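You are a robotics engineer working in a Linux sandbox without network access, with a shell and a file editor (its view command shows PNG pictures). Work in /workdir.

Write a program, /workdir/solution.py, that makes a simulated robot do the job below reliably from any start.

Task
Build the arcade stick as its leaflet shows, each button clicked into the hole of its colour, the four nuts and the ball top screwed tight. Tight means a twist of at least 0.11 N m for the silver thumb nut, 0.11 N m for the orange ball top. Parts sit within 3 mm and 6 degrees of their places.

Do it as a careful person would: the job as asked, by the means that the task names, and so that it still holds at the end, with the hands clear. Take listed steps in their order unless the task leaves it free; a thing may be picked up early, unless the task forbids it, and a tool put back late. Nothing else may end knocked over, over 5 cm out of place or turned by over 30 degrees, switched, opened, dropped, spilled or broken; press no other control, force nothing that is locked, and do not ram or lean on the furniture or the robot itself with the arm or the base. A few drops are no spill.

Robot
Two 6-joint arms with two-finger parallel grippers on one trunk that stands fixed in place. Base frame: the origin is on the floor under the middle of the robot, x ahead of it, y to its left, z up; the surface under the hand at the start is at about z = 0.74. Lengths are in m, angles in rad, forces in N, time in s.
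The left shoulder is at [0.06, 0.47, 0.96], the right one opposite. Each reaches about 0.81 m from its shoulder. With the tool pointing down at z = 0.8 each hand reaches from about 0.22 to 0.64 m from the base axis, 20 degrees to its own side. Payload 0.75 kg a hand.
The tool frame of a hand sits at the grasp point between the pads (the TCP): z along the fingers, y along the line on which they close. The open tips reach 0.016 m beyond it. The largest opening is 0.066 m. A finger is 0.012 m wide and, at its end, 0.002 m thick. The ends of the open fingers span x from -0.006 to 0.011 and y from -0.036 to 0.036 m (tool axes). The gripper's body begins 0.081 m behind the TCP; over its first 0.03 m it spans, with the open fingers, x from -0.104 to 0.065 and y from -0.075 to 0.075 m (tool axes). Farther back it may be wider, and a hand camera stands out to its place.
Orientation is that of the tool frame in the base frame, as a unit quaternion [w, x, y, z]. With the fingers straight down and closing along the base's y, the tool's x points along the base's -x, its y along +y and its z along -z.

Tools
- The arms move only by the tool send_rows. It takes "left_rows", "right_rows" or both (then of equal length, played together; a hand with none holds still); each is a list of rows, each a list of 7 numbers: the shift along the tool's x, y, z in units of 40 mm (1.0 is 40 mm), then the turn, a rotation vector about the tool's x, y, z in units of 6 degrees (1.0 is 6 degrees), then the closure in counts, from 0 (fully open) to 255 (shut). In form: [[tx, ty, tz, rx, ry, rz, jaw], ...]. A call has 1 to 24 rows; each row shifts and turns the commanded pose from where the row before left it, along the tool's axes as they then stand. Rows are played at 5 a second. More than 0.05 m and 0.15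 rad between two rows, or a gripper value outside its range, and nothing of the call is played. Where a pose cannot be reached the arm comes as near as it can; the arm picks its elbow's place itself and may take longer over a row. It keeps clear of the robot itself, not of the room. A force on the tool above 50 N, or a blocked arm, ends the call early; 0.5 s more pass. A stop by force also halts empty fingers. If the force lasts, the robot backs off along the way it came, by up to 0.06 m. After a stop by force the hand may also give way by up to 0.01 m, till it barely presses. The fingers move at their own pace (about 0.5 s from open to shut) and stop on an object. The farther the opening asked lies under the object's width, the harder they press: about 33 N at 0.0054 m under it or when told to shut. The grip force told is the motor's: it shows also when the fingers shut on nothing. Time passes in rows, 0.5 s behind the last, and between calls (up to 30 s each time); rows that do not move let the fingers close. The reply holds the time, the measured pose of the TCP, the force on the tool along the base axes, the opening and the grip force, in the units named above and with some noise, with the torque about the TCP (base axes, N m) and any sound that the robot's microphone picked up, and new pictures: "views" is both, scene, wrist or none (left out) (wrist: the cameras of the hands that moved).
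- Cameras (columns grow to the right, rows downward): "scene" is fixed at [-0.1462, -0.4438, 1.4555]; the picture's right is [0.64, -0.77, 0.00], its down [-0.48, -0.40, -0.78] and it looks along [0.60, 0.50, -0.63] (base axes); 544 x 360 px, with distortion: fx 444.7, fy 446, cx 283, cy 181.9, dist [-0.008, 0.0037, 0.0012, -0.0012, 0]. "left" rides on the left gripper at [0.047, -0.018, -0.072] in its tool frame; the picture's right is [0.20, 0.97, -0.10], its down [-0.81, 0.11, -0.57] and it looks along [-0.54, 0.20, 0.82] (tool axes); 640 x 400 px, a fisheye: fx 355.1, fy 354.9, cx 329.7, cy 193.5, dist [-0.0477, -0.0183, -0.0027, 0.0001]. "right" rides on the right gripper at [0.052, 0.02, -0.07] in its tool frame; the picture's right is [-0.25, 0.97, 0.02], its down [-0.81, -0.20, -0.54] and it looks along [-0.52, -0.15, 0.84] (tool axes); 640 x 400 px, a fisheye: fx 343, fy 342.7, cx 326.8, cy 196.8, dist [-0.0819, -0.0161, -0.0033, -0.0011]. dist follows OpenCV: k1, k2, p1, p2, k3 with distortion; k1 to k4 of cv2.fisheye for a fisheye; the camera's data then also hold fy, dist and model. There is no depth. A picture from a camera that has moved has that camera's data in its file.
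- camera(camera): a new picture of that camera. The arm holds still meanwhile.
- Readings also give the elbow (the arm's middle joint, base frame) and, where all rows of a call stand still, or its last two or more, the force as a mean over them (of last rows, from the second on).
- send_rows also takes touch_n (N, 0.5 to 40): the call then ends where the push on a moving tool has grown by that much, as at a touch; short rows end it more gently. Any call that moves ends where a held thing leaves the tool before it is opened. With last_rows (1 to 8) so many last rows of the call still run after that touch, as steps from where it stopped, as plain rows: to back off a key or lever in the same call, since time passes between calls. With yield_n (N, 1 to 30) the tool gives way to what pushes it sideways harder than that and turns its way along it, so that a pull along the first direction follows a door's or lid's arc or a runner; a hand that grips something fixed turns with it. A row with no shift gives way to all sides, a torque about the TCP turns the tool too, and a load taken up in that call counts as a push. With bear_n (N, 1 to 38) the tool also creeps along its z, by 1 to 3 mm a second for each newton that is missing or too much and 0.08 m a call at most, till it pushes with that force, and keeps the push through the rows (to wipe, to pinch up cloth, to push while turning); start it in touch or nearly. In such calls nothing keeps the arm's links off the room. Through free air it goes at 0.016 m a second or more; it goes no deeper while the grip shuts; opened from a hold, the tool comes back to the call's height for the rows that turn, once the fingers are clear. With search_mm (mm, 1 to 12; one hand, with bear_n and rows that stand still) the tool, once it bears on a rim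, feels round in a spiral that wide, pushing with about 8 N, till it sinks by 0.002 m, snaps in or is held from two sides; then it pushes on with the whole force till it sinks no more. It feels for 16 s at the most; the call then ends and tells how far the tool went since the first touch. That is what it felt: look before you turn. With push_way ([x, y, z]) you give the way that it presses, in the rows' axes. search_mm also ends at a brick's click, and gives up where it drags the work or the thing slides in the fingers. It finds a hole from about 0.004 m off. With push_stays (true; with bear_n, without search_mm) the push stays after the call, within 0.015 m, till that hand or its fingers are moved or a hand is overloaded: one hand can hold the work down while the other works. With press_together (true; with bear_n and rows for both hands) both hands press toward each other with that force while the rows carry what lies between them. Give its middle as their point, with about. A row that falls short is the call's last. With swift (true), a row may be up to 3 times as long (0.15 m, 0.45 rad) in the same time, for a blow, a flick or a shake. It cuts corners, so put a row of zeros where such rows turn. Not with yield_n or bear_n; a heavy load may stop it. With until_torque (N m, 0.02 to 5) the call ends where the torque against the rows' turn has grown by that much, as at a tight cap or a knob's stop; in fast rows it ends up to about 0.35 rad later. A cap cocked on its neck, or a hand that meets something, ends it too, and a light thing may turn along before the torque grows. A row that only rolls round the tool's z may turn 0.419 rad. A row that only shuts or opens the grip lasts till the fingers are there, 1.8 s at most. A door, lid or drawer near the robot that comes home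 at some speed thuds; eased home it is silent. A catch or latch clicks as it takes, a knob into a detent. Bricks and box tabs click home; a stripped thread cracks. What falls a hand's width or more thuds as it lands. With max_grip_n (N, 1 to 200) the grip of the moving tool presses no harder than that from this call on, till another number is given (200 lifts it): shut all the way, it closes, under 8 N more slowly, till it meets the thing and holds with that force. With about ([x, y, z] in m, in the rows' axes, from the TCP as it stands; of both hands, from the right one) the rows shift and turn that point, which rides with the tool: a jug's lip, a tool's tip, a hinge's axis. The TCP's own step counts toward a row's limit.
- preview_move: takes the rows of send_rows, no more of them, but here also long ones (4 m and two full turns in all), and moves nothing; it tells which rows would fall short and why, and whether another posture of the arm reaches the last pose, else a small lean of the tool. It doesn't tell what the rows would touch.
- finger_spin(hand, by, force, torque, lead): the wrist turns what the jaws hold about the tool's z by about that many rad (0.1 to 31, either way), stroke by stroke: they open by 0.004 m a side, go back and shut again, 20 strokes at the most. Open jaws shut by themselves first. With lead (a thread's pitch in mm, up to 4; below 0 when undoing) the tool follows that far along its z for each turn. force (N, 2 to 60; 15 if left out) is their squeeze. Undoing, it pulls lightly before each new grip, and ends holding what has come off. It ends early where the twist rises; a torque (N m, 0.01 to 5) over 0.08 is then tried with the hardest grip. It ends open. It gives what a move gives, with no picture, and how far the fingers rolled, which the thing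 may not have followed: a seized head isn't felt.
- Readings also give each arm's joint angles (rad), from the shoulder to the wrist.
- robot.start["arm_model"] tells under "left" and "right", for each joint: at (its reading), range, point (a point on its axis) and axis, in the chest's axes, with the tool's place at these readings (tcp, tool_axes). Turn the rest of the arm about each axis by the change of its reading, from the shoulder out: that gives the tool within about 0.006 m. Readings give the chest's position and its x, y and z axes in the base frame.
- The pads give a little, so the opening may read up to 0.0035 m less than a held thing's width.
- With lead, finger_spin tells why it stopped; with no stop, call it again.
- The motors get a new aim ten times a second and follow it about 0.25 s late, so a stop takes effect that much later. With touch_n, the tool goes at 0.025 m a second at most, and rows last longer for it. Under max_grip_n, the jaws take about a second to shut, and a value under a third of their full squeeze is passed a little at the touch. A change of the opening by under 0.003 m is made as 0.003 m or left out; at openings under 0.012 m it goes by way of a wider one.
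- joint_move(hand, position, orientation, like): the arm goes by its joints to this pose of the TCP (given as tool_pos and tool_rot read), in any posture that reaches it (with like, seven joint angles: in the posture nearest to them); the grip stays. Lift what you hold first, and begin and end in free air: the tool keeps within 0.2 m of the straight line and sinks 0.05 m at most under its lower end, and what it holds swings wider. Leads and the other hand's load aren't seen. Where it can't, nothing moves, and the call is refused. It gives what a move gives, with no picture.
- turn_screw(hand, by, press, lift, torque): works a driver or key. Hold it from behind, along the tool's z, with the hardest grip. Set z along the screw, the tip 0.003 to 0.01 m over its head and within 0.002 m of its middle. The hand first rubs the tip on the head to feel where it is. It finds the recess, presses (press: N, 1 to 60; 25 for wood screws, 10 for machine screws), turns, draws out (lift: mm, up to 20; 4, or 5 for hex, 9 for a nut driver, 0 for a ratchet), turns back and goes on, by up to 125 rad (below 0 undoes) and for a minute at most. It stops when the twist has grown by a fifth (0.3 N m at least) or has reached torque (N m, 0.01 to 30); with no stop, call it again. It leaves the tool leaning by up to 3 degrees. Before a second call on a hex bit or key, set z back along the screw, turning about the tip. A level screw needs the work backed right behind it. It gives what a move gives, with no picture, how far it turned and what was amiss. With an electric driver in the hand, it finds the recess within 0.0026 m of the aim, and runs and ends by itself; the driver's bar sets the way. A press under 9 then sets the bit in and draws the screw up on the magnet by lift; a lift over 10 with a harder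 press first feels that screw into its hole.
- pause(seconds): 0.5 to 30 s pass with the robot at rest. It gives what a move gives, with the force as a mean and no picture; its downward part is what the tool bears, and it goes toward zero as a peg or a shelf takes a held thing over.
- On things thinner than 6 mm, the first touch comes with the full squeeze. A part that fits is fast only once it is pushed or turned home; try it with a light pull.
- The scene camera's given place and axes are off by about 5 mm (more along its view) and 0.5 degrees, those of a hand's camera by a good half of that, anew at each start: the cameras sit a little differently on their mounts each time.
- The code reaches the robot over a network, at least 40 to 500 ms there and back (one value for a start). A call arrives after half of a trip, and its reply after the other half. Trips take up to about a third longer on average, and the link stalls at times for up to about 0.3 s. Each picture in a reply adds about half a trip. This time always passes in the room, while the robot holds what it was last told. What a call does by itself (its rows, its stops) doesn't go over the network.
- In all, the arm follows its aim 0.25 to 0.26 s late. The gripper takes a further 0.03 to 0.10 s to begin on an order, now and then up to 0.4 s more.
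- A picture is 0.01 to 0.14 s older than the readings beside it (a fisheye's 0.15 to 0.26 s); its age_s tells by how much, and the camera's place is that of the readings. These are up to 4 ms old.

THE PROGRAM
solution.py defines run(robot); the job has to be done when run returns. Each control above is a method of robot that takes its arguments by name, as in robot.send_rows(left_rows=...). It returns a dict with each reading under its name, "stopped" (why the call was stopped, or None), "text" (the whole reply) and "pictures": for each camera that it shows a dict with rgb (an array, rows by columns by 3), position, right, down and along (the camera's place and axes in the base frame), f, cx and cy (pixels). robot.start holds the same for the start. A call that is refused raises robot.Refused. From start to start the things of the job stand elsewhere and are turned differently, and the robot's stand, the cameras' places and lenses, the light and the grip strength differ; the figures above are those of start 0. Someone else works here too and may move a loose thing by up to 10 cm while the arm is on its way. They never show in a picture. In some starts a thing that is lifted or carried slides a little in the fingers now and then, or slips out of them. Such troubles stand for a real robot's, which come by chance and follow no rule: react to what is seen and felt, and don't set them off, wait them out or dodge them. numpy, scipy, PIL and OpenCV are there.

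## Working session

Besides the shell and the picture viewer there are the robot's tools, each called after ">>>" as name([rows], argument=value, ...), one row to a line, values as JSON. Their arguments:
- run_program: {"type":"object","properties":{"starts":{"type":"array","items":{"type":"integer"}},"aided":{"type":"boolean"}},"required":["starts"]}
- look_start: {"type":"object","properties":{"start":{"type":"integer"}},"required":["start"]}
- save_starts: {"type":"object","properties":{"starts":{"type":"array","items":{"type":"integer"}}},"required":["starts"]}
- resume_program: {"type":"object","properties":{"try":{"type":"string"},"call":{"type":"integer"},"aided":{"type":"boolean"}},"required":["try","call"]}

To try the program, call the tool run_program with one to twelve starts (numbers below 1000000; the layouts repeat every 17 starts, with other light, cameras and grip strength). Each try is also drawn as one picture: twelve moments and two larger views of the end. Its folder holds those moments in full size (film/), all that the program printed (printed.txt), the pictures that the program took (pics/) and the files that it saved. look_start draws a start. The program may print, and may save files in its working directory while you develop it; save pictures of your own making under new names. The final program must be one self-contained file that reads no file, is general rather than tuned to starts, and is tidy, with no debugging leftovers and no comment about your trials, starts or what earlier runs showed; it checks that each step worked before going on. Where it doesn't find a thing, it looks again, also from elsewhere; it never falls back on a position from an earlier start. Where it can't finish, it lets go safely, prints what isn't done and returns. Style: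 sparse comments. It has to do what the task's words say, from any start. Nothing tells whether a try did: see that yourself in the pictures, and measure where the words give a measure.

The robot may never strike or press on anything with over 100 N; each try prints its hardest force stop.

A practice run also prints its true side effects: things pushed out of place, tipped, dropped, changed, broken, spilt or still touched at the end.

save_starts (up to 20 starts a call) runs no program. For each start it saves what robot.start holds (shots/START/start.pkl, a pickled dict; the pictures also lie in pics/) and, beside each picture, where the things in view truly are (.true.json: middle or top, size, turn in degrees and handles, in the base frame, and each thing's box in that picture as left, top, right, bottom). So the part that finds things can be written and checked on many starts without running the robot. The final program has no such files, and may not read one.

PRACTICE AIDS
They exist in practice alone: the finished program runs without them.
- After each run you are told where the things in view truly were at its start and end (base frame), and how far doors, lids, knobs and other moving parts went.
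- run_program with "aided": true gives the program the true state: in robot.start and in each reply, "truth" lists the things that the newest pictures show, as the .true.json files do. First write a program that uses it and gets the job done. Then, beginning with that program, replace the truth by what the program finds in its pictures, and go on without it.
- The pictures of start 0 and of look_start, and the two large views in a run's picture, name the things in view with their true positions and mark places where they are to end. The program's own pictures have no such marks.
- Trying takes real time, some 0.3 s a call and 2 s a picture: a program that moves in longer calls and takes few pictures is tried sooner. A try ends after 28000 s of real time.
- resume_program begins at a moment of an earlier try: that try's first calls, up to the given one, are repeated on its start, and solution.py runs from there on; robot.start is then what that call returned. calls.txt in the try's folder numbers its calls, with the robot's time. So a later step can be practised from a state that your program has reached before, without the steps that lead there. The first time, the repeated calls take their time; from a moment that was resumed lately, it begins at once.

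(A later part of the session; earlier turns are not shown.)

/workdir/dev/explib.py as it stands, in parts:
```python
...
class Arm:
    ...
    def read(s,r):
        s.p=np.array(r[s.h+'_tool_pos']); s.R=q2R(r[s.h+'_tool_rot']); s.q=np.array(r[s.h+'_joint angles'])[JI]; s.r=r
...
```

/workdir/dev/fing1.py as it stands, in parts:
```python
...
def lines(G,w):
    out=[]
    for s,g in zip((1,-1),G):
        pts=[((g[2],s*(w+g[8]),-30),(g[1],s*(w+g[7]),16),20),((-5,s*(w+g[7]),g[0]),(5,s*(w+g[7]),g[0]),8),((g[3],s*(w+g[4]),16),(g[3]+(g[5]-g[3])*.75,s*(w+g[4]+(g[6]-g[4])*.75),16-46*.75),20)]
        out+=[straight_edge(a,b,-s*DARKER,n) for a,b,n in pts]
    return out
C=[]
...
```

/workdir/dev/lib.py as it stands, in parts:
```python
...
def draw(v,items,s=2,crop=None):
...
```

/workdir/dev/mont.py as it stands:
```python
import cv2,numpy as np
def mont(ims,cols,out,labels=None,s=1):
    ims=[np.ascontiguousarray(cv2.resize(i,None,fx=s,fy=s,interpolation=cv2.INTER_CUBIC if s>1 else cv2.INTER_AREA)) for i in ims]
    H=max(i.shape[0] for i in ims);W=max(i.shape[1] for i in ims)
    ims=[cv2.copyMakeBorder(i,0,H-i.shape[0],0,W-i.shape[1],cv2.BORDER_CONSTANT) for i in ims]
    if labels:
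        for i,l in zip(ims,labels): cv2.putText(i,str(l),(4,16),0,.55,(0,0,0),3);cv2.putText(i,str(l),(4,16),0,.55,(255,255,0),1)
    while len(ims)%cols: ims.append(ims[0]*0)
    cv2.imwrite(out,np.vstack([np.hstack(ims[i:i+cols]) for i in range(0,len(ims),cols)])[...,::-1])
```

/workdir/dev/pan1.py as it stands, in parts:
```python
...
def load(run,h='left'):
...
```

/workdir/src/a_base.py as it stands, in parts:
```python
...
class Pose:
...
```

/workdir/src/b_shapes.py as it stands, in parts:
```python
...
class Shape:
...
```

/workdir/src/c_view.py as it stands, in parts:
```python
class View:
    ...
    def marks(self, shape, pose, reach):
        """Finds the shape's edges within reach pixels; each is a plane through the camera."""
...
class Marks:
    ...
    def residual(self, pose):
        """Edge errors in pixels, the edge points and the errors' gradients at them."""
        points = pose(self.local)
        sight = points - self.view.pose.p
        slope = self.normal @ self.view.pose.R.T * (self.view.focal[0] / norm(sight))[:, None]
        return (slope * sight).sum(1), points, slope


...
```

```bash
cd /workdir; cat dev/lib.py dev/explib.py dev/pan1.py dev/kin1.py; cat solution.py | tail -40
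```

```text
import glob,pickle,os,sys,time
_d=os.path.dirname(os.path.abspath(__file__))
for _f in sorted(glob.glob(_d+'/../src/[a-y]_*.py')): exec(compile(open(_f).read(),_f,'exec'))
from mont import mont
np.set_printoptions(precision=2,suppress=True,linewidth=200)
def q2R(q): return Rotation.from_quat([q[1],q[2],q[3],q[0]]).as_matrix()
def told(p): return Pose(p['position'],Rotation.from_matrix(np.array([p['right'],p['down'],p['along']]).T).as_matrix())
def draw(v,items,s=2,crop=None):
    im=cv2.resize(v.rgb.clip(0,255).astype(np.uint8),None,fx=s,fy=s,interpolation=cv2.INTER_CUBIC)
    cs,_=cv2.findContours(cv2.resize(v.free,None,fx=s,fy=s,interpolation=0),cv2.RETR_LIST,cv2.CHAIN_APPROX_SIMPLE); cv2.drawContours(im,cs,-1,(120,120,255),1)
    for sh,pose in items:
        X=sh if isinstance(sh,np.ndarray) else sh.edges(pose.inv(v.pose.p))[0]
        for u in (v.project(pose(X))+.5)*s-.5: cv2.circle(im,tuple((u*16).astype(int).tolist()),16,(255,0,255),-1,cv2.LINE_AA,4)
    if crop is not None:
        c=(v.project(crop[0])*s).astype(int); h=int(crop[1]*s); im=cv2.getRectSubPix(im,(2*h,2*h),(float(c[0]),float(c[1])))
    return im
import numpy as np, pickle, time
from scipy.spatial.transform import Rotation as Rot
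np.set_printoptions(precision=2,suppress=True,linewidth=200)
def q2R(q): return Rot.from_quat([q[1],q[2],q[3],q[0]]).as_matrix()
def rv(v): return Rot.from_rotvec(v).as_matrix()
def lg(R): return Rot.from_matrix(R).as_rotvec()
DOWN=np.diag([-1.,1,-1]); JI=[0,1,3,4,5,6]
def ori(yaw=0,pitch=0,roll=0): return Rot.from_euler('ZYX',[yaw,pitch,roll],degrees=True).as_matrix()@DOWN
LOG=[]
class Arm:
    def __init__(s,robot,h):
        s.robot=robot; s.h=h; m=robot.start['arm_model'][h]
        s.at=np.array(m['at'])[JI]; s.rng=np.array(m['range'])[JI]
        c=np.array([0,0,0.96])
        s.pt=np.array(m['point'])[JI]+c; s.ax=np.array(m['axis'])[JI]; s.ax/=np.linalg.norm(s.ax,axis=1)[:,None]
        s.tcp=np.array(m['tcp'])+c; s.R0=Rot.from_matrix(np.array(m['tool_axes']).T).as_matrix()
        s.read(robot.start); s.cp,s.cR=s.p.copy(),s.R.copy(); s.jaw=0
        pc=robot.start['pictures'][h]
        s.mp=s.R.T@(pc['position']-s.p); s.mR=s.R.T@np.array([pc['right'],pc['down'],pc['along']]).T
    def read(s,r):
        s.p=np.array(r[s.h+'_tool_pos']); s.R=q2R(r[s.h+'_tool_rot']); s.q=np.array(r[s.h+'_joint angles'])[JI]; s.r=r
    def fk(s,q):
        R=np.eye(3);t=np.zeros(3);A=[];P=[]
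        for a,p,d in zip(s.ax,s.pt,q-s.at):
            A.append(R@a);P.append(R@p+t); Q=rv(a*d); t=t+R@(p-Q@p); R=R@Q
        p=R@s.tcp+t; A=np.array(A)
        return p,R@s.R0,np.vstack([np.cross(A,p-np.array(P)).T,A.T])
    def ik(s,p,R,q=None):
        q=(s.q if q is None else q).copy()
        for i in range(60):
            p1,R1,J=s.fk(q); e=np.r_[p-p1,lg(R@R1.T)]
            if np.abs(e).max()<1e-5: return q
            d=np.linalg.solve(J.T@J+1e-5*np.eye(6),J.T@e); q=np.clip(q+d*min(1,.3/np.abs(d).max()),s.rng[:,0]+[.05,.05,.12,.05,.05,.05],s.rng[:,1]-.05)
        return None
    def go(s,p,R=None,jaw=None,step=0.04,hold=1,tag=None,**kw):
        R=s.cR if R is None else R; p=np.array(p,float)
        if jaw is not None: s.jaw=jaw
        if s.ik(p,R) is None: print('unreach',s.h,p,tag); return None
        v=lg(s.cR.T@R); n=int(max(1,np.ceil(np.linalg.norm(p-s.cp)/step),np.ceil(np.linalg.norm(v)/0.14)))
        rows=[list((s.cR@rv(v*i/n)).T@(p-s.cp)/n/0.04)+list(v/n/np.radians(6))+[s.jaw] for i in range(n)]+[[0]*6+[s.jaw]]*hold
        while len(rows)>24:
            s.robot.send_rows(**{s.h+'_rows':rows[:20]}); rows=rows[20:]
        r=s.robot.send_rows(**{s.h+'_rows':rows},**kw); s.read(r); s.cp,s.cR=p,R
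        if r['stopped'] or 'short' in r['text']: print(tag,r['text'].split('\n')[-1])
        LOG.append(dict(h=s.h,cp=p,cR=R,r={k:v for k,v in r.items() if k!='truth'},tag=tag))
        return r
    def look(s,X,dist,R,tag=None,up=0.2):
        d=R@s.mR@np.array([0,-np.sin(up),np.cos(up)])
        p=np.array(X)-d*dist-R@s.mp
        if s.ik(p,R) is None: print('unreach',tag); return
        if np.linalg.norm((p-s.cp)[:2])>0.02 and min(p[2],s.cp[2])<0.88:
            if s.cp[2]<0.88: s.go([*s.cp[:2],0.88],hold=0)
            if p[2]<0.88: s.go([*p[:2],0.88],R,hold=0)
        return s.go(p,R,views='wrist',tag=tag)
from lib import *
from scipy.optimize import least_squares
HO=np.array([[-73.1,0,11.5],[-21,10,15.2],[-21,-28,15.2],[15,22,15.2],[15,-16.5,15.2],[51,22,15.2],[51,-16.5,15.2],[87.5,18,15.2],[87.5,-20,15.2],[33,60,12.2],[-110,65,2.7],[110,65,2.7]])
CW=[vec(0,0,1),vec(1,0,0),vec(1,0,0),vec(1,0,0),vec(1,0,0),vec(-.4,1,0),vec(-.4,1,0),vec(-.2,0,1),vec(-.2,0,1),DARKER,DARKER,DARKER]
def panel(HO,s):
    return Shape(s*MM,lines=[round_edge(h[2],0,c,h[:2],32 if h[2]>5 else 12) for h,c in zip(HO,CW)]+[straight_edge((125,-45,0),(125,80,0),vec(0,0,-1),16),straight_edge((125,80,0),(-125,80,0),vec(0,0,-1),30),straight_edge((-125,80,0),(-125,-45,0),vec(0,0,-1),16)])
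def coarse(v,pose,s):
    g=np.stack(np.meshgrid(np.arange(-170,171,2.),np.arange(-126,127,2.)),-1); best=None
    T=np.where((abs(g[...,0])<125)&(g[...,1]<80)&(g[...,1]>-50),1.,-1.)
    for h in HO[:10]: T[norm(g-h[:2])<h[2]+2]=-2
    T=T[18:-18,18:-18].astype(np.float32)
    for a in range(-6,7,2):
        P=pose.turned(turn(UP*a*DEG)); im,fr=v.sample(P(np.dstack([g,0*g[...,0]])*MM*s)); m=im.min(-1); t=np.percentile(m,95)*.7
        r=cv2.matchTemplate((np.clip((m-t)/t*3,-1,1)*fr).astype(np.float32),T,cv2.TM_CCORR); _,mx,_,loc=cv2.minMaxLoc(r)
        if best is None or mx>best[0]: best=(mx,P@Pose([(loc[0]-18)*2*MM,(loc[1]-18)*2*MM,0]))
    return best[1]
def load(run,h='left'):
    S,L=pickle.load(open(glob.glob(f'../runs/{run}/log.pkl')[0],'rb'))
    V=[]
    qp=None
    for l in L:
        if l['h']!=h: continue
        q=np.array(l['r'][h+'_joint angles'])[[0,1,3,4,5,6]]
        if l['r']['pictures'] and l['r'][h+'_width']>.06:
            p=l['r']['pictures'][h]; v=View(p,told(p)); v.told=told(p); v.q=q; v.dq=q-qp; v.r=l['r']; V.append(v)
        qp=q
    m=np.percentile([v.rgb.max(-1) for v in V],70,axis=0)>75
    for v in V: v.free=cv2.erode(m.astype(np.uint8),np.ones((5,5)))
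    return S,V
def panfits(run,HO):
    S,V=load(run); t=[t for t in S['truth'] if 'panel' in t['name']][0]; s=t['size'][0]/.25
    P0=flat_pose([*t['centre'][:2],t['foot_top_z'][1]],t['yaw']*DEG); sh=panel(HO,s); out=[]
    for v in V:
        f=Fit([v],sh,coarse(v,P0,s),[.02]*3+[.1]*3,(8,6,4,3,2,2))
        if f.support>.7 and f.share>.45: out.append((v,f))
    return S,P0,s,out
if __name__=='__main__':
  for run in ('005*','*102','*104','*113'):
    S,P0,s,out=panfits(run,HO); print(len(out),[(round(f.support,2),round(f.share,2)) for v,f in out])
    if run=='005*': mont([draw(v,[(f.shape,f.pose)],1.5) for v,f in out[:4]],2,'../v/b.png')
    def res(x):
        d=x[:36].reshape(12,3); r=[d.ravel()*.01]
        for i,(v,f) in enumerate(out):
            m=f.marks[0]; y=x[36+7*i:43+7*i]; X=m.local/MM/s; dd=norm(X[:,None,:2]-HO[:,:2])-HO[:,2]; k=abs(dd).argmin(1); on=abs(dd).min(1)<.01
            X=X.copy(); X[:,:2]+=on[:,None]*(d[k,:2]+d[k,2:]*unit(X[:,:2]-HO[k,:2]))
            m2=Marks(v,X*MM*s,m.normal,m.weight,0,0); r.append(m2.residual(f.pose.turned(turn(y[:3]*.01))+y[3:6]*MM)[0]+y[6]*np.where(on,1,-1)); r.append([y[6]*3])
        return np.concatenate(r)
    so=least_squares(res,np.zeros(36+7*len(out)),loss='soft_l1',f_scale=.3,max_nfev=12); print(np.median(abs(so.fun))); print((HO+so.x[:36].reshape(12,3)).T)
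from pan1 import *
HO=np.array([[-72,0,11.6]]+[[u,v-d,14.45] for u,v in((-20,10),(16,22),(52,22),(88,18)) for d in(0,38)]+[[34,60,11.4],[-110,65,2.5],[110,65,2.5]])
JI=[0,1,3,4,5,6]
class K:
    def __init__(s,m):
        c=vec(0,0,.96); s.at=np.array(m['at'])[JI]; s.pt=np.array(m['point'])[JI]+c; s.ax=unit(np.array(m['axis'])[JI]); s.T=Pose(np.array(m['tcp'])+c,Rotation.from_matrix(np.array(m['tool_axes']).T).as_matrix())
    def fk(s,q):
        P=Pose();A=[];O=[]
        for a,p,d in zip(s.ax,s.pt,q-s.at):
            A.append(P.R@a);O.append(P(p));Q=turn(a*d);P=P@Pose(p-Q@p,Q)
        return P@s.T,np.array(A),np.array(O)
    def grav(s,q):
        T,A,O=s.fk(q); ms=[(1,(O[1]+O[2])/2,1.2),(2,(O[2]+O[4])/2,1.0),(3,O[4],.4),(4,O[4]+.45*(T.p-O[4]),1.0)]
        return np.array([sum(m*np.cross(p-O[j],-9.8*UP)@A[j] for k,p,m in ms if k>=j) for j in range(6)])
if __name__=='__main__':
  for run in ('005*','*102','*104'):
    S,P0,s,out=panfits(run,HO); k=K(S['arm_model']['left'])
    obs=[]
    for v,f in out:
        q=v.q.copy()
        M=Pose(v.r['left_tool_pos'],q2R(v.r['left_tool_rot'])).inv@v.told
        obs.append([v,f,q,M,k.grav(q)])
    M0=Pose(np.mean([o[3].p for o in obs],0),Rotation.from_matrix([o[3].R for o in obs]).mean().as_matrix())
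    def cam(o,x):
        v,f,q,M,g=o
        d=x[:6]*DEG+x[12:18]*DEG*g+x[18:24]*DEG*np.sign(v.dq)+x[24:30]*DEG*np.tanh(g*20)+x[30:36]*.01*q
        T=k.fk(q+d)[0]@k.fk(q)[0].inv
        return (T@v.told@Pose(x[6:9]*MM,turn(x[9:12]*DEG))).turned(turn(vec(*x[40:42],0)*DEG),k.pt[0])
    groups=dict(off=range(6),mount=range(6,12),flex=range(13,17),back=range(18,24),gback=(15,16),gain=range(30,36),pan=range(36,40),base=(40,41))
    for use in (['off','pan'],['off','mount','pan'],['off','mount','pan','flex'],['off','mount','pan','back'],['off','mount','pan','gback'],['off','mount','pan','gain'],['off','mount','pan','base'],['off','mount','pan','flex','back','gback'],list(groups)):
        idx=sum((list(groups[g]) for g in use),[])
        def res(y,full=False):
            x=np.zeros(42);x[idx]=y; P=P0.turned(turn(UP*x[39]*DEG))+x[36:39]*MM; r=[]
            for o in obs:
                A=cam(o,x)@o[0].told.inv@o[1].pose
                r.append(np.r_[(A.p-P.p)/MM,turn_of(A.R@P.R.T)/DEG*2])
            if full: return np.array(r),x
            return np.r_[np.ravel(r),y*.05,x[36:40],x[9:12]]
        so=least_squares(res,np.zeros(len(idx)),loss='soft_l1'); r,x=res(so.x,1)
        print(run,len(obs),r.std(0)/[1,1,1,2,2,2],' '.join(f'{g}{x[list(groups[g])]}' for g in use))
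        return None
    def go(s,p,R=None,jaw=None,step=0.04,hold=1,tag=None,**kw):
        R=s.cR if R is None else R; p=np.array(p,float)
        if jaw is not None: s.jaw=jaw
        if s.ik(p,R) is None: print('unreach',s.h,p,tag); return None
        v=lg(s.cR.T@R); n=int(max(1,np.ceil(np.linalg.norm(p-s.cp)/step),np.ceil(np.linalg.norm(v)/0.14)))
        rows=[list((s.cR@rv(v*i/n)).T@(p-s.cp)/n/0.04)+list(v/n/np.radians(6))+[s.jaw] for i in range(n)]+[[0]*6+[s.jaw]]*hold
        while len(rows)>24:
            s.robot.send_rows(**{s.h+'_rows':rows[:20]}); rows=rows[20:]
        r=s.robot.send_rows(**{s.h+'_rows':rows},**kw); s.read(r); s.cp,s.cR=p,R
        if r['stopped'] or 'short' in r['text']: print(tag,r['text'].split('\n')[-1])
        LOG.append(dict(h=s.h,cp=p,cR=R,r={k:v for k,v in r.items() if k!='truth'},tag=tag))
        return r
    def look(s,X,dist,R,tag=None,up=0.2):
        d=R@s.mR@np.array([0,-np.sin(up),np.cos(up)])
        p=np.array(X)-d*dist-R@s.mp
        if s.ik(p,R) is None: print('unreach',tag); return
        if np.linalg.norm((p-s.cp)[:2])>0.02 and min(p[2],s.cp[2])<0.88:
            if s.cp[2]<0.88: s.go([*s.cp[:2],0.88],hold=0)
            if p[2]<0.88: s.go([*p[:2],0.88],R,hold=0)
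        return s.go(p,R,views='wrist',tag=tag)
def run(robot):
    t0=time.time()
    L,Rr=Arm(robot,'left'),Arm(robot,'right')
    def jm(A,p,R):
        q=A.ik(np.array(p),R); x,y,z,w=Rot.from_matrix(R).as_quat(); c=A.r['clock']
        r=robot.joint_move(hand=A.h,position=list(map(float,p)),orientation=[w,x,y,z],like=[float(v) for v in np.insert(q,2,0)])
        A.read(r); A.cp,A.cR=np.array(p),R
        LOG.append(dict(h=A.h,cp=A.cp,cR=R,r={k:v for k,v in r.items() if k!='truth'},tag='jm'))
    jm(L,[0.28,0.4,0.99],ori(0,10)); jm(Rr,[0.28,-0.32,0.98],ori(0,10))
    PR=[(.28,-.32,.98,0,10,0),(.44,-.33,.98,0,0,0),(.53,-.2,.97,0,-10,0),(.42,-.06,.96,10,0,0),(.27,-.05,.98,0,10,0),(.4,-.12,.95,-70,0,0),(.33,-.22,.88,25,-25,0),(.33,-.27,.96,85,-5,0),(.53,-.3,.94,90,0,0),(.52,-.06,.93,80,-15,-15)]
    PL=[(.28,.4,.99,0,10,0),(.44,.38,.98,0,0,0),(.53,.22,.97,-10,-10,0),(.43,.1,.96,-10,0,0),(.27,.12,.98,0,10,0),(.45,.2,.95,70,0,0),(.33,.3,.88,-20,-25,0),(.35,.33,.96,-85,-5,0),(.5,.48,.94,-90,0,0),(.52,.2,.93,-80,-10,15)]
    for A,P in((Rr,PR),(L,PL)):
        for p in P: A.go(p[:3],ori(*p[3:]),views='wrist',tag='survey',hold=1)
        if A is Rr: A.go((.36,-.25,.9),ori(60,10),jaw=128,views='wrist',tag='finger',hold=2)
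        else: A.go((.36,.25,.9),ori(-80,10),jaw=128,views='wrist',tag='finger',hold=2)
        A.go(A.cp,jaw=220,views='wrist',tag='finger')
        A.go(A.cp,jaw=0,views='wrist',tag='finger')
    pickle.dump((dict(robot.start),LOG),open('log.pkl','wb'))
    print(time.time()-t0)
```

View /workdir/start0/pics/000_scene.png

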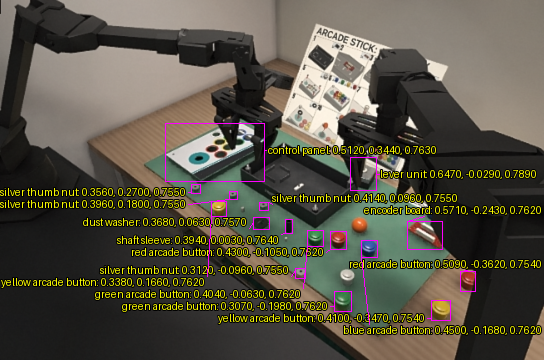

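```bash
cd /workdir; cat dev/fing1.py dev/mont.py; ls v; ls shots/0 shots/0/pics; cat shots/0/pics/*scene*.true.json | python3 -c "
import json,sys
d=json.load(sys.stdin)
for t in (d if isinstance(d,list) else d.get('things',d)): print(t)"
```

```text
from lib import *
from scipy.optimize import least_squares
# per finger: ztip, xfar0, xfar1, xo0, yo0, xo1, yo1, yin0, yin1
G=np.array([[16,-6,-10,6,2,16,20,0,0]]*2,float)
def lines(G,w):
    out=[]
    for s,g in zip((1,-1),G):
        pts=[((g[2],s*(w+g[8]),-30),(g[1],s*(w+g[7]),16),20),((-5,s*(w+g[7]),g[0]),(5,s*(w+g[7]),g[0]),8),((g[3],s*(w+g[4]),16),(g[3]+(g[5]-g[3])*.75,s*(w+g[4]+(g[6]-g[4])*.75),16-46*.75),20)]
        out+=[straight_edge(a,b,-s*DARKER,n) for a,b,n in pts]
    return out
C=[]
for f in sorted(glob.glob('../runs/00[89]*/log.pkl')):
    S,L=pickle.load(open(f,'rb'))
    for h in('left','right'):
        ls=[l for l in L if l['h']==h and l['r']['pictures']]
        Ms=[Pose(l['r'][h+'_tool_pos'],q2R(l['r'][h+'_tool_rot'])).inv@told(l['r']['pictures'][h]) for l in ls]
        M=Pose(np.mean([m.p for m in Ms],0),Rotation.from_matrix([m.R for m in Ms]).mean().as_matrix())
        med=np.percentile([l['r']['pictures'][h]['rgb'] for l in ls if l['r'][h+'_width']>.06],75,axis=0); vs=[]
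        for l,rgb in ((ls[0],med),(ls[-3],None),(ls[-2],None)):
            p=dict(l['r']['pictures'][h]); p['rgb']=p['rgb'] if rgb is None else rgb
            v=View(p,M); v.w=l['r'][h+'_width']/2/MM; vs.append(v)
        C.append([vs,Pose()])
for it,reach in enumerate((25,14,8,4,3,2)):
    obs=[]
    for c in C:
        v=c[0][0]
        if it<3: c[1]=Fit([v],Shape(MM,lines=lines(G,v.w)),Pose(),[.003]*3+[.005]*3,(25,25,reach)).pose
        for v in c[0][:2 if it<3 else 3]:
            sh=Shape(MM,lines=lines(G,v.w)); m=v.marks(sh,c[1],reach)
            obs.append((C.index(c),v,m,norm(m.local[:,None]-sh.lines[0]).argmin(1)))
    x0=np.r_[G.ravel(),np.ravel([np.r_[c[1].p/MM,turn_of(c[1].R)/DEG] for c in C])]
    def res(x):
        g=x[:18].reshape(2,9); y=x[18:].reshape(-1,6); P=[Pose(a[:3]*MM,turn(a[3:]*DEG)) for a in y]; X0=Shape(MM,lines=lines(g,0)).lines[0]; sg=np.repeat([1,-1],48)
        r=[(y/[2.5,2.5,2.5,.3,.3,.3]).ravel()*.5]
        for i,v,m,k in obs:
            m.local=(X0+sg[:,None]*EY*v.w*MM)[k]; r.append(m.residual(P[i])[0]*m.weight)
        return np.concatenate(r)
    s=least_squares(res,x0,loss='soft_l1',f_scale=reach/6,max_nfev=8); G=s.x[:18].reshape(2,9); y=s.x[18:].reshape(-1,6)
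    for c,a in zip(C,y): c[1]=Pose(a[:3]*MM,turn(a[3:]*DEG))
print(np.median(abs(s.fun)),G,y.std(0),y.mean(0))
for i in (0,4): 
    M=C[i][0][0].pose; D=M.inv@C[i][1].inv@M; print('mount err',D.p/MM,turn_of(D.R)/DEG)
pickle.dump([(c[1].p,c[1].R) for c in C],open('fing.pkl','wb'))
mont([draw(v,[(Shape(MM,lines=lines(G,v.w)),c[1])],1) for c in (C[16],C[17]) for v in c[0]],3,'../v/b.png')
import cv2,numpy as np
def mont(ims,cols,out,labels=None,s=1):
    ims=[np.ascontiguousarray(cv2.resize(i,None,fx=s,fy=s,interpolation=cv2.INTER_CUBIC if s>1 else cv2.INTER_AREA)) for i in ims]
    H=max(i.shape[0] for i in ims);W=max(i.shape[1] for i in ims)
    ims=[cv2.copyMakeBorder(i,0,H-i.shape[0],0,W-i.shape[1],cv2.BORDER_CONSTANT) for i in ims]
    if labels:
        for i,l in zip(ims,labels): cv2.putText(i,str(l),(4,16),0,.55,(0,0,0),3);cv2.putText(i,str(l),(4,16),0,.55,(255,255,0),1)
    while len(ims)%cols: ims.append(ims[0]*0)
    cv2.imwrite(out,np.vstack([np.hstack(ims[i:i+cols]) for i in range(0,len(ims),cols)])[...,::-1])
a.png
b.png
c.png
shots/0:
pics
start.pkl

shots/0/pics:
000_left.json
000_left.png
000_left.true.json
000_right.json
000_right.png
000_right.true.json
000_scene.json
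000_scene.png
000_scene.true.json
{'name': 'encoder board', 'centre': [0.571, -0.243, 0.762], 'size': [0.079, 0.036, 0.012], 'yaw': 83.0, 'tilt': 0, 'foot_top_z': [0.756, 0.767], 'box': [407, 221, 442, 249]}
{'name': 'lever unit', 'centre': [0.647, -0.029, 0.789], 'size': [0.052, 0.052, 0.082], 'yaw': -78.0, 'tilt': 0, 'foot_top_z': [0.748, 0.83], 'box': [350, 157, 376, 190]}
{'name': 'control panel', 'centre': [0.512, 0.344, 0.763], 'size': [0.248, 0.159, 0.003], 'yaw': -5.0, 'tilt': 0, 'foot_top_z': [0.762, 0.765], 'box': [165, 123, 264, 181]}
{'name': 'shaft sleeve', 'centre': [0.394, 0.003, 0.764], 'size': [0.013, 0.013, 0.032], 'yaw': 1.0, 'tilt': 0, 'foot_top_z': [0.748, 0.779], 'box': [285, 219, 292, 233]}
{'name': 'dust washer', 'centre': [0.368, 0.063, 0.757], 'size': [0.036, 0.036, 0.002], 'yaw': -110.0, 'tilt': 0, 'foot_top_z': [0.756, 0.758], 'box': [253, 217, 269, 229]}
{'name': 'silver thumb nut', 'centre': [0.356, 0.27, 0.755], 'size': [0.019, 0.019, 0.014], 'yaw': 30.0, 'tilt': 0, 'foot_top_z': [0.748, 0.762], 'box': [191, 184, 200, 193]}
{'name': 'silver thumb nut', 'centre': [0.312, -0.096, 0.755], 'size': [0.019, 0.019, 0.014], 'yaw': -94.0, 'tilt': 0, 'foot_top_z': [0.748, 0.762], 'box': [295, 268, 305, 278]}
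{'name': 'silver thumb nut', 'centre': [0.414, 0.096, 0.755], 'size': [0.019, 0.019, 0.014], 'yaw': 57.0, 'tilt': 0, 'foot_top_z': [0.748, 0.762], 'box': [259, 202, 268, 210]}
{'name': 'silver thumb nut', 'centre': [0.396, 0.18, 0.755], 'size': [0.019, 0.019, 0.014], 'yaw': -134.0, 'tilt': 0, 'foot_top_z': [0.748, 0.762], 'box': [229, 191, 237, 199]}
{'name': 'red arcade button', 'centre': [0.509, -0.362, 0.754], 'size': [0.033, 0.033, 0.028], 'yaw': -25.0, 'tilt': 0, 'foot_top_z': [0.74, 0.768], 'box': [460, 271, 475, 291]}
{'name': 'red arcade button', 'centre': [0.43, -0.105, 0.762], 'size': [0.033, 0.033, 0.028], 'yaw': -9.0, 'tilt': 0, 'foot_top_z': [0.748, 0.776], 'box': [330, 231, 346, 249]}
{'name': 'yellow arcade button', 'centre': [0.338, 0.166, 0.762], 'size': [0.033, 0.033, 0.028], 'yaw': 128.0, 'tilt': 0, 'foot_top_z': [0.748, 0.776], 'box': [211, 201, 226, 216]}
{'name': 'yellow arcade button', 'centre': [0.41, -0.347, 0.754], 'size': [0.033, 0.033, 0.028], 'yaw': 73.0, 'tilt': 0, 'foot_top_z': [0.74, 0.768], 'box': [431, 300, 450, 320]}
{'name': 'green arcade button', 'centre': [0.404, -0.063, 0.762], 'size': [0.033, 0.033, 0.028], 'yaw': 76.0, 'tilt': 0, 'foot_top_z': [0.748, 0.776], 'box': [307, 230, 323, 246]}
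{'name': 'green arcade button', 'centre': [0.307, -0.198, 0.762], 'size': [0.033, 0.033, 0.028], 'yaw': -104.0, 'tilt': 0, 'foot_top_z': [0.748, 0.776], 'box': [334, 291, 351, 311]}
{'name': 'blue arcade button', 'centre': [0.45, -0.168, 0.762], 'size': [0.033, 0.033, 0.028], 'yaw': 100.0, 'tilt': 0, 'foot_top_z': [0.748, 0.776], 'box': [361, 240, 377, 257]}
```

```bash
cd /workdir/dev; cat > t.py <<'E'
from lib import *
S,L=pickle.load(open('../runs/008_start102/log.pkl','rb'))
ims=[l['r']['pictures'][l['h']]['rgb'] for l in L if l['tag']=='survey']
mont([ims[i] for i in (0,1,2,3,4,9,10,12,13)],3,'../v/a.png')
S,L=pickle.load(open('../runs/005_start0/log.pkl','rb'))
print([(i,l['tag']) for i,l in enumerate(L) if l['r']['pictures'] and l['tag']])
E
python3 t.py
```

```text
[(2, 'board'), (5, 'board'), (8, 'lever'), (11, 'button'), (14, 'button'), (17, 'ball'), (20, 'white'), (23, 'white'), (26, 'nut'), (29, 'nut'), (32, 'sleeve'), (35, 'washer'), (38, 'posts'), (41, 'posts'), (43, 'rand'), (44, 'rand'), (46, 'rand'), (48, 'rand'), (49, 'rand'), (50, 'rand'), (51, 'rand'), (52, 'rand'), (53, 'rand'), (54, 'rand'), (55, 'rand'), (57, 'rand'), (59, 'rand'), (60, 'rand'), (61, 'rand'), (62, 'rand'), (63, 'rand'), (64, 'rand'), (65, 'rand'), (67, 'rand'), (68, 'rand'), (69, 'rand'), (71, 'rand'), (73, 'rand'), (74, 'rand'), (75, 'rand'), (76, 'rand'), (77, 'rand'), (78, 'rand'), (79, 'rand'), (80, 'rand'), (81, 'rand'), (82, 'rand'), (83, 'rand'), (84, 'rand'), (85, 'rand'), (86, 'rand'), (87, 'rand'), (88, 'rand'), (89, 'rand'), (90, 'rand'), (91, 'rand'), (92, 'rand'), (93, 'panel'), (95, 'panel'), (98, 'panel')]
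```

View /workdir/v/a.png

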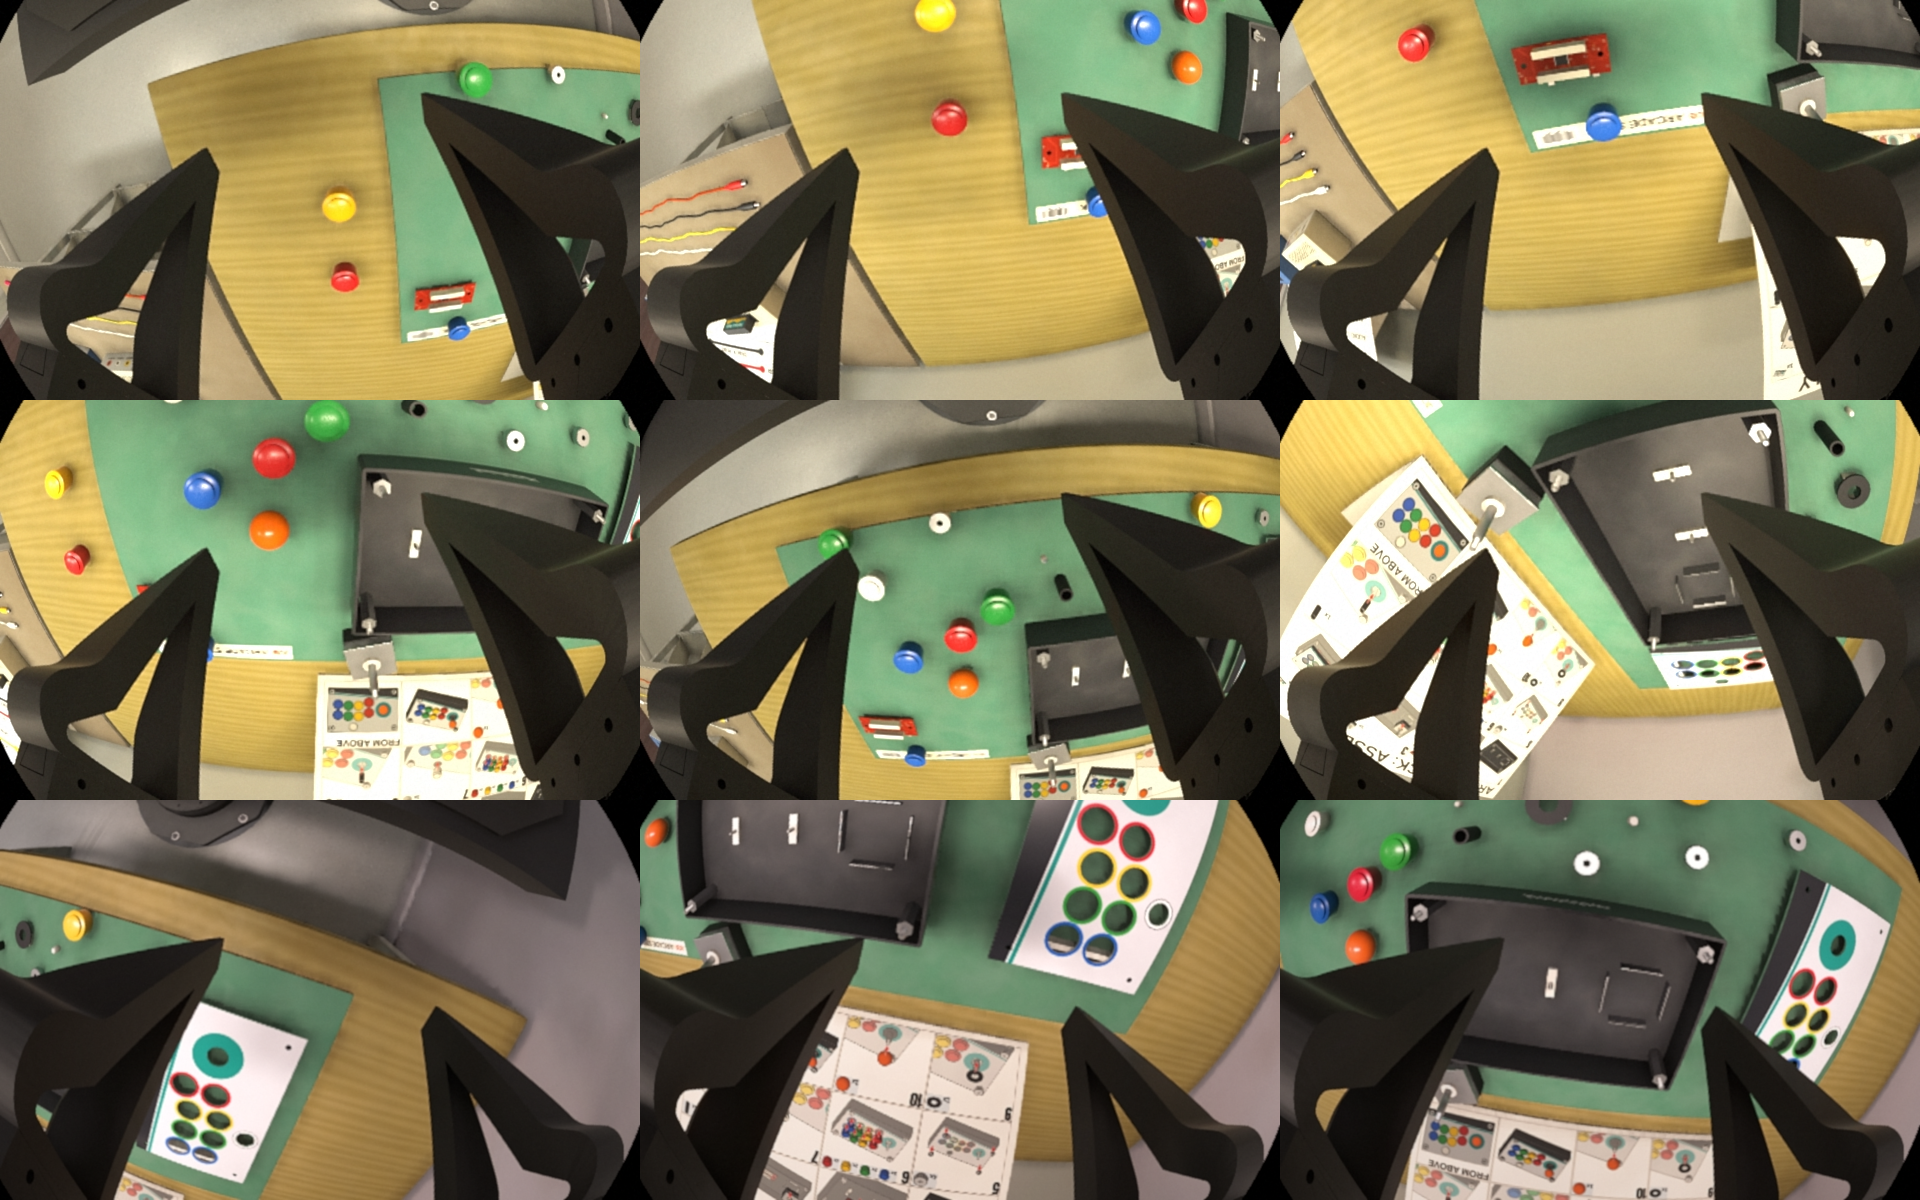

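```bash
cd /workdir/dev; cat > t.py <<'E'
from lib import *
S,L=pickle.load(open('../runs/005_start0/log.pkl','rb'))
ims=[];lab=[]
for i in (2,5,8,11,14,17,20,23,26,29,32,35,38,41):
    l=L[i]; im=l['r']['pictures'][l['h']]['rgb']; ims.append(im[20:230,220:430]); lab.append(f"{i} {l['tag']}")
mont(ims,5,'../v/a.png',lab,s=1.8)
E
python3 t.py
```

```text
(no output)
```

View /workdir/v/a.png

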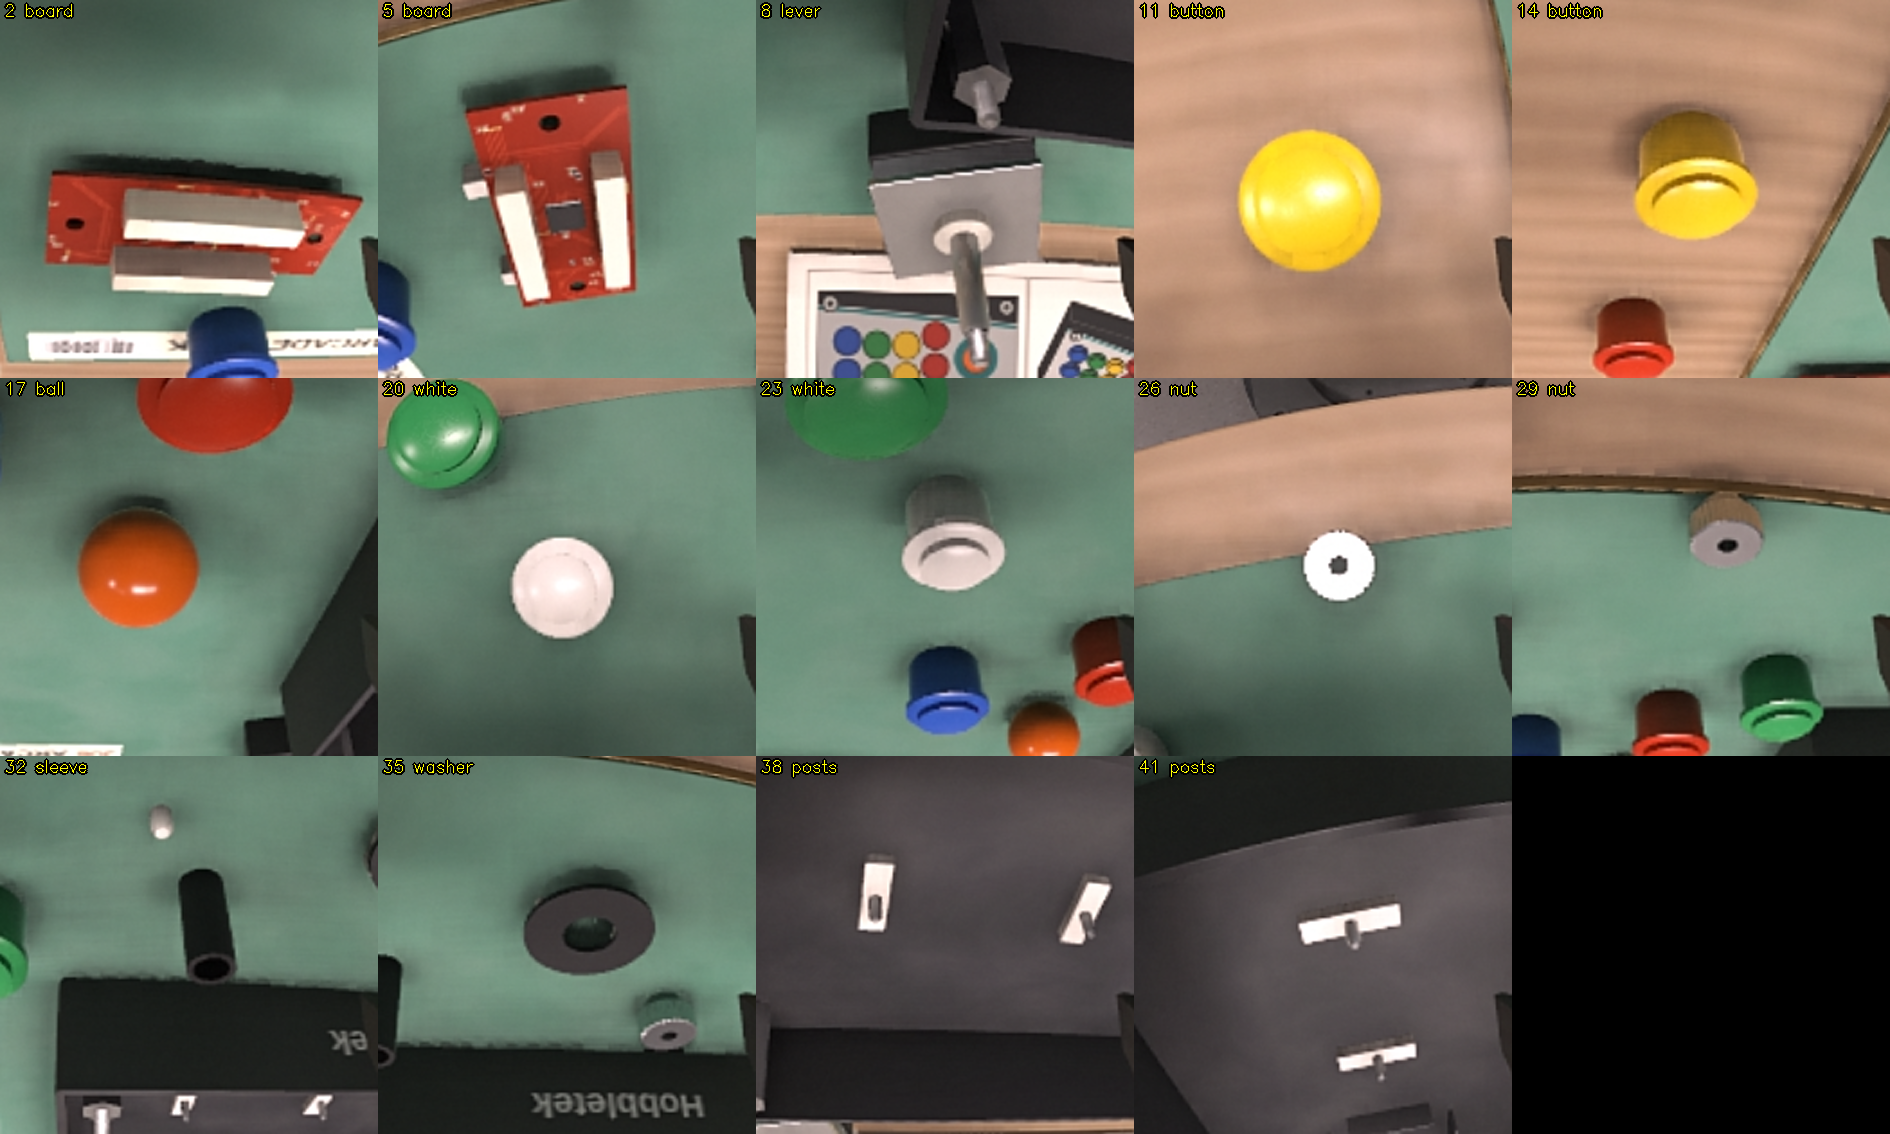

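```bash
cd /workdir/dev; sed -i 's/-s\*DARKER/s*DARKER/' fing1.py; time python3 fing1.py; python3 -c "
import pickle,numpy as np
S=pickle.load(open('../shots/0/start.pkl','rb'))
for h in('left','right'):
  m=S['arm_model'][h]
  for k in m: print(h,k,np.round(m[k],3).tolist())
"
```

```text
0.5016753687003966 [[-61.99  12.3   12.03  10.69 -55.2   23.73 -30.23  -1.45  -1.32]
 [-53.61   4.24  12.85   7.18 -37.98  23.47 -25.58  -3.28  -3.55]] [4.19 2.32 4.86 1.94 2.18 3.05] [-1.9   0.24 14.21 -0.03 -0.07 -0.44]
mount err [  3.69   1.57 -12.05] [-2.3  -1.    3.71]
mount err [-1.88  7.22 -9.22] [ 2.83  1.75 -4.82]
left at [0.953, 0.518, 0.0, 1.146, 0.001, 1.502, 0.946]
left range [[-3.054, 3.054], [-1.815, 1.222], [0.0, 0.0], [0.035, 3.107], [-3.054, 3.054], [-1.833, 2.199], [-3.054, 3.054]]
left point [[0.06, 0.47, -0.048], [0.06, 0.47, 0.0], [0.06, 0.47, 0.0], [0.176, 0.307, 0.231], [0.291, 0.145, 0.213], [0.349, 0.063, 0.204], [0.348, 0.065, 0.099]]
left axis [[0.0, 0.0, -1.0], [0.815, 0.58, 0.0], [0.0, 0.0, 0.0], [0.815, 0.58, 0.0], [-0.577, 0.811, 0.093], [0.815, 0.58, -0.001], [0.014, -0.019, 1.0]]
real	0m20.848s
user	0m27.203s
sys	0m0.337s
Traceback (most recent call last):
  File "<string>", line 6, in <module>
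    for k in m: print(h,k,np.round(m[k],3).tolist())
                          ~~~~~~~~^^^^^^^^
numpy._core._exceptions._UFuncOutputCastingError: Cannot cast ufunc 'multiply' output from dtype('float64') to dtype('bool') with casting rule 'same_kind'
```

View /workdir/v/b.png

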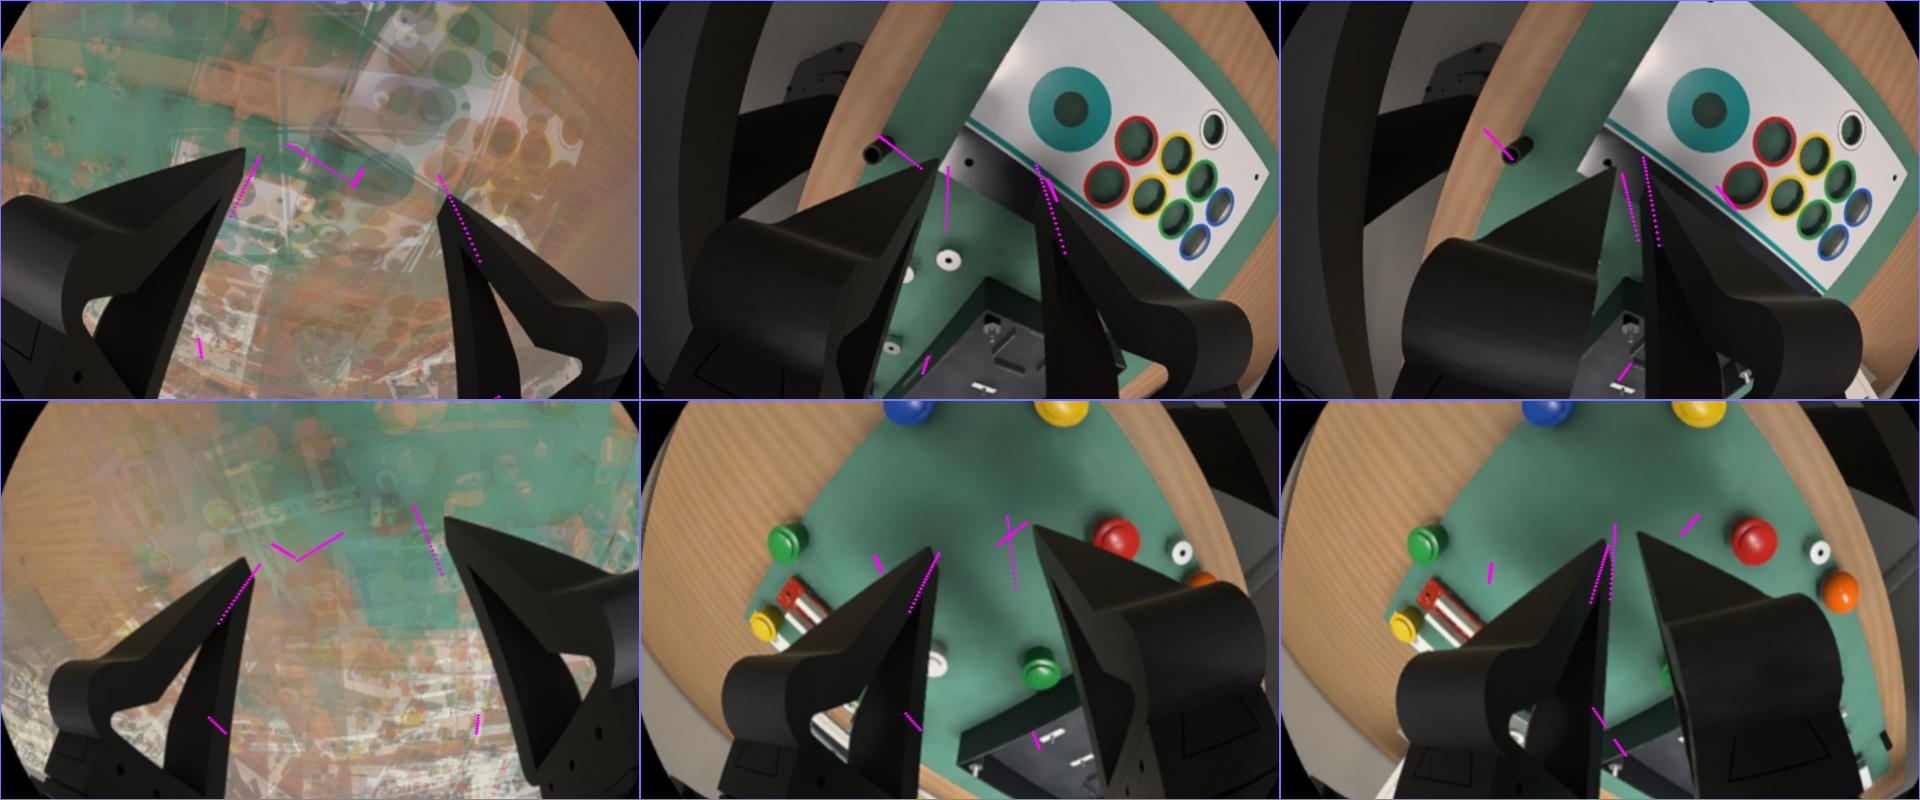

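```bash
cd /workdir/dev; sed -i 's/s\*DARKER/-s*DARKER/' fing1.py; python3 - <<'E'
src=open('fing1.py').read().split('for it,reach')[0]
exec(src)
ims=[]
for c in (C[16],C[17],C[4],C[5]):
    v=c[0][0]; sh=Shape(MM,lines=lines(G,v.w)); m=v.marks(sh,Pose(),25); print(len(m.local),m.seen,m.residual(Pose())[0][::6])
    f=Fit([v],sh,Pose(),[.003]*3+[.005]*3,(25,25,10)); print(f.pose.p/MM,f.support)
    ims.append(draw(v,[(sh,Pose())],2)[180:620,240:1140])
mont(ims,2,'../v/b.png')
E
```

```text
96 96 [16.57 12.27  8.58  5.01  9.98 -1.46 -1.47 -1.86 16.94 14.29 11.83  9.91  6.42 -6.3  -7.34 -8.08]
[-0.28 -3.26  2.38] 0.7751355249331567
96 96 [-14.91 -13.27 -11.5   -9.89  -5.86   7.51   8.15   9.03 -11.61  -8.36  -5.42  -2.51  -7.39  -0.42  -0.35  -0.24]
[0.99 3.02 0.81] 0.7924402133093836
96 96 [13.45  9.52  6.1   3.12  9.69  0.91  0.93  0.65  4.33  4.01  3.66  3.39 -1.41 -3.8  -3.84 -3.94]
[-1.   -1.42  4.95] 0.7828527319260953
96 96 [-13.09 -12.6  -12.23 -11.68  -5.48  12.92  13.81  15.07   3.31   5.77   7.7    9.18   1.46 -11.18 -11.73 -12.4 ]
[ 5.24  1.28 -3.36] 0.7655775168020575
```

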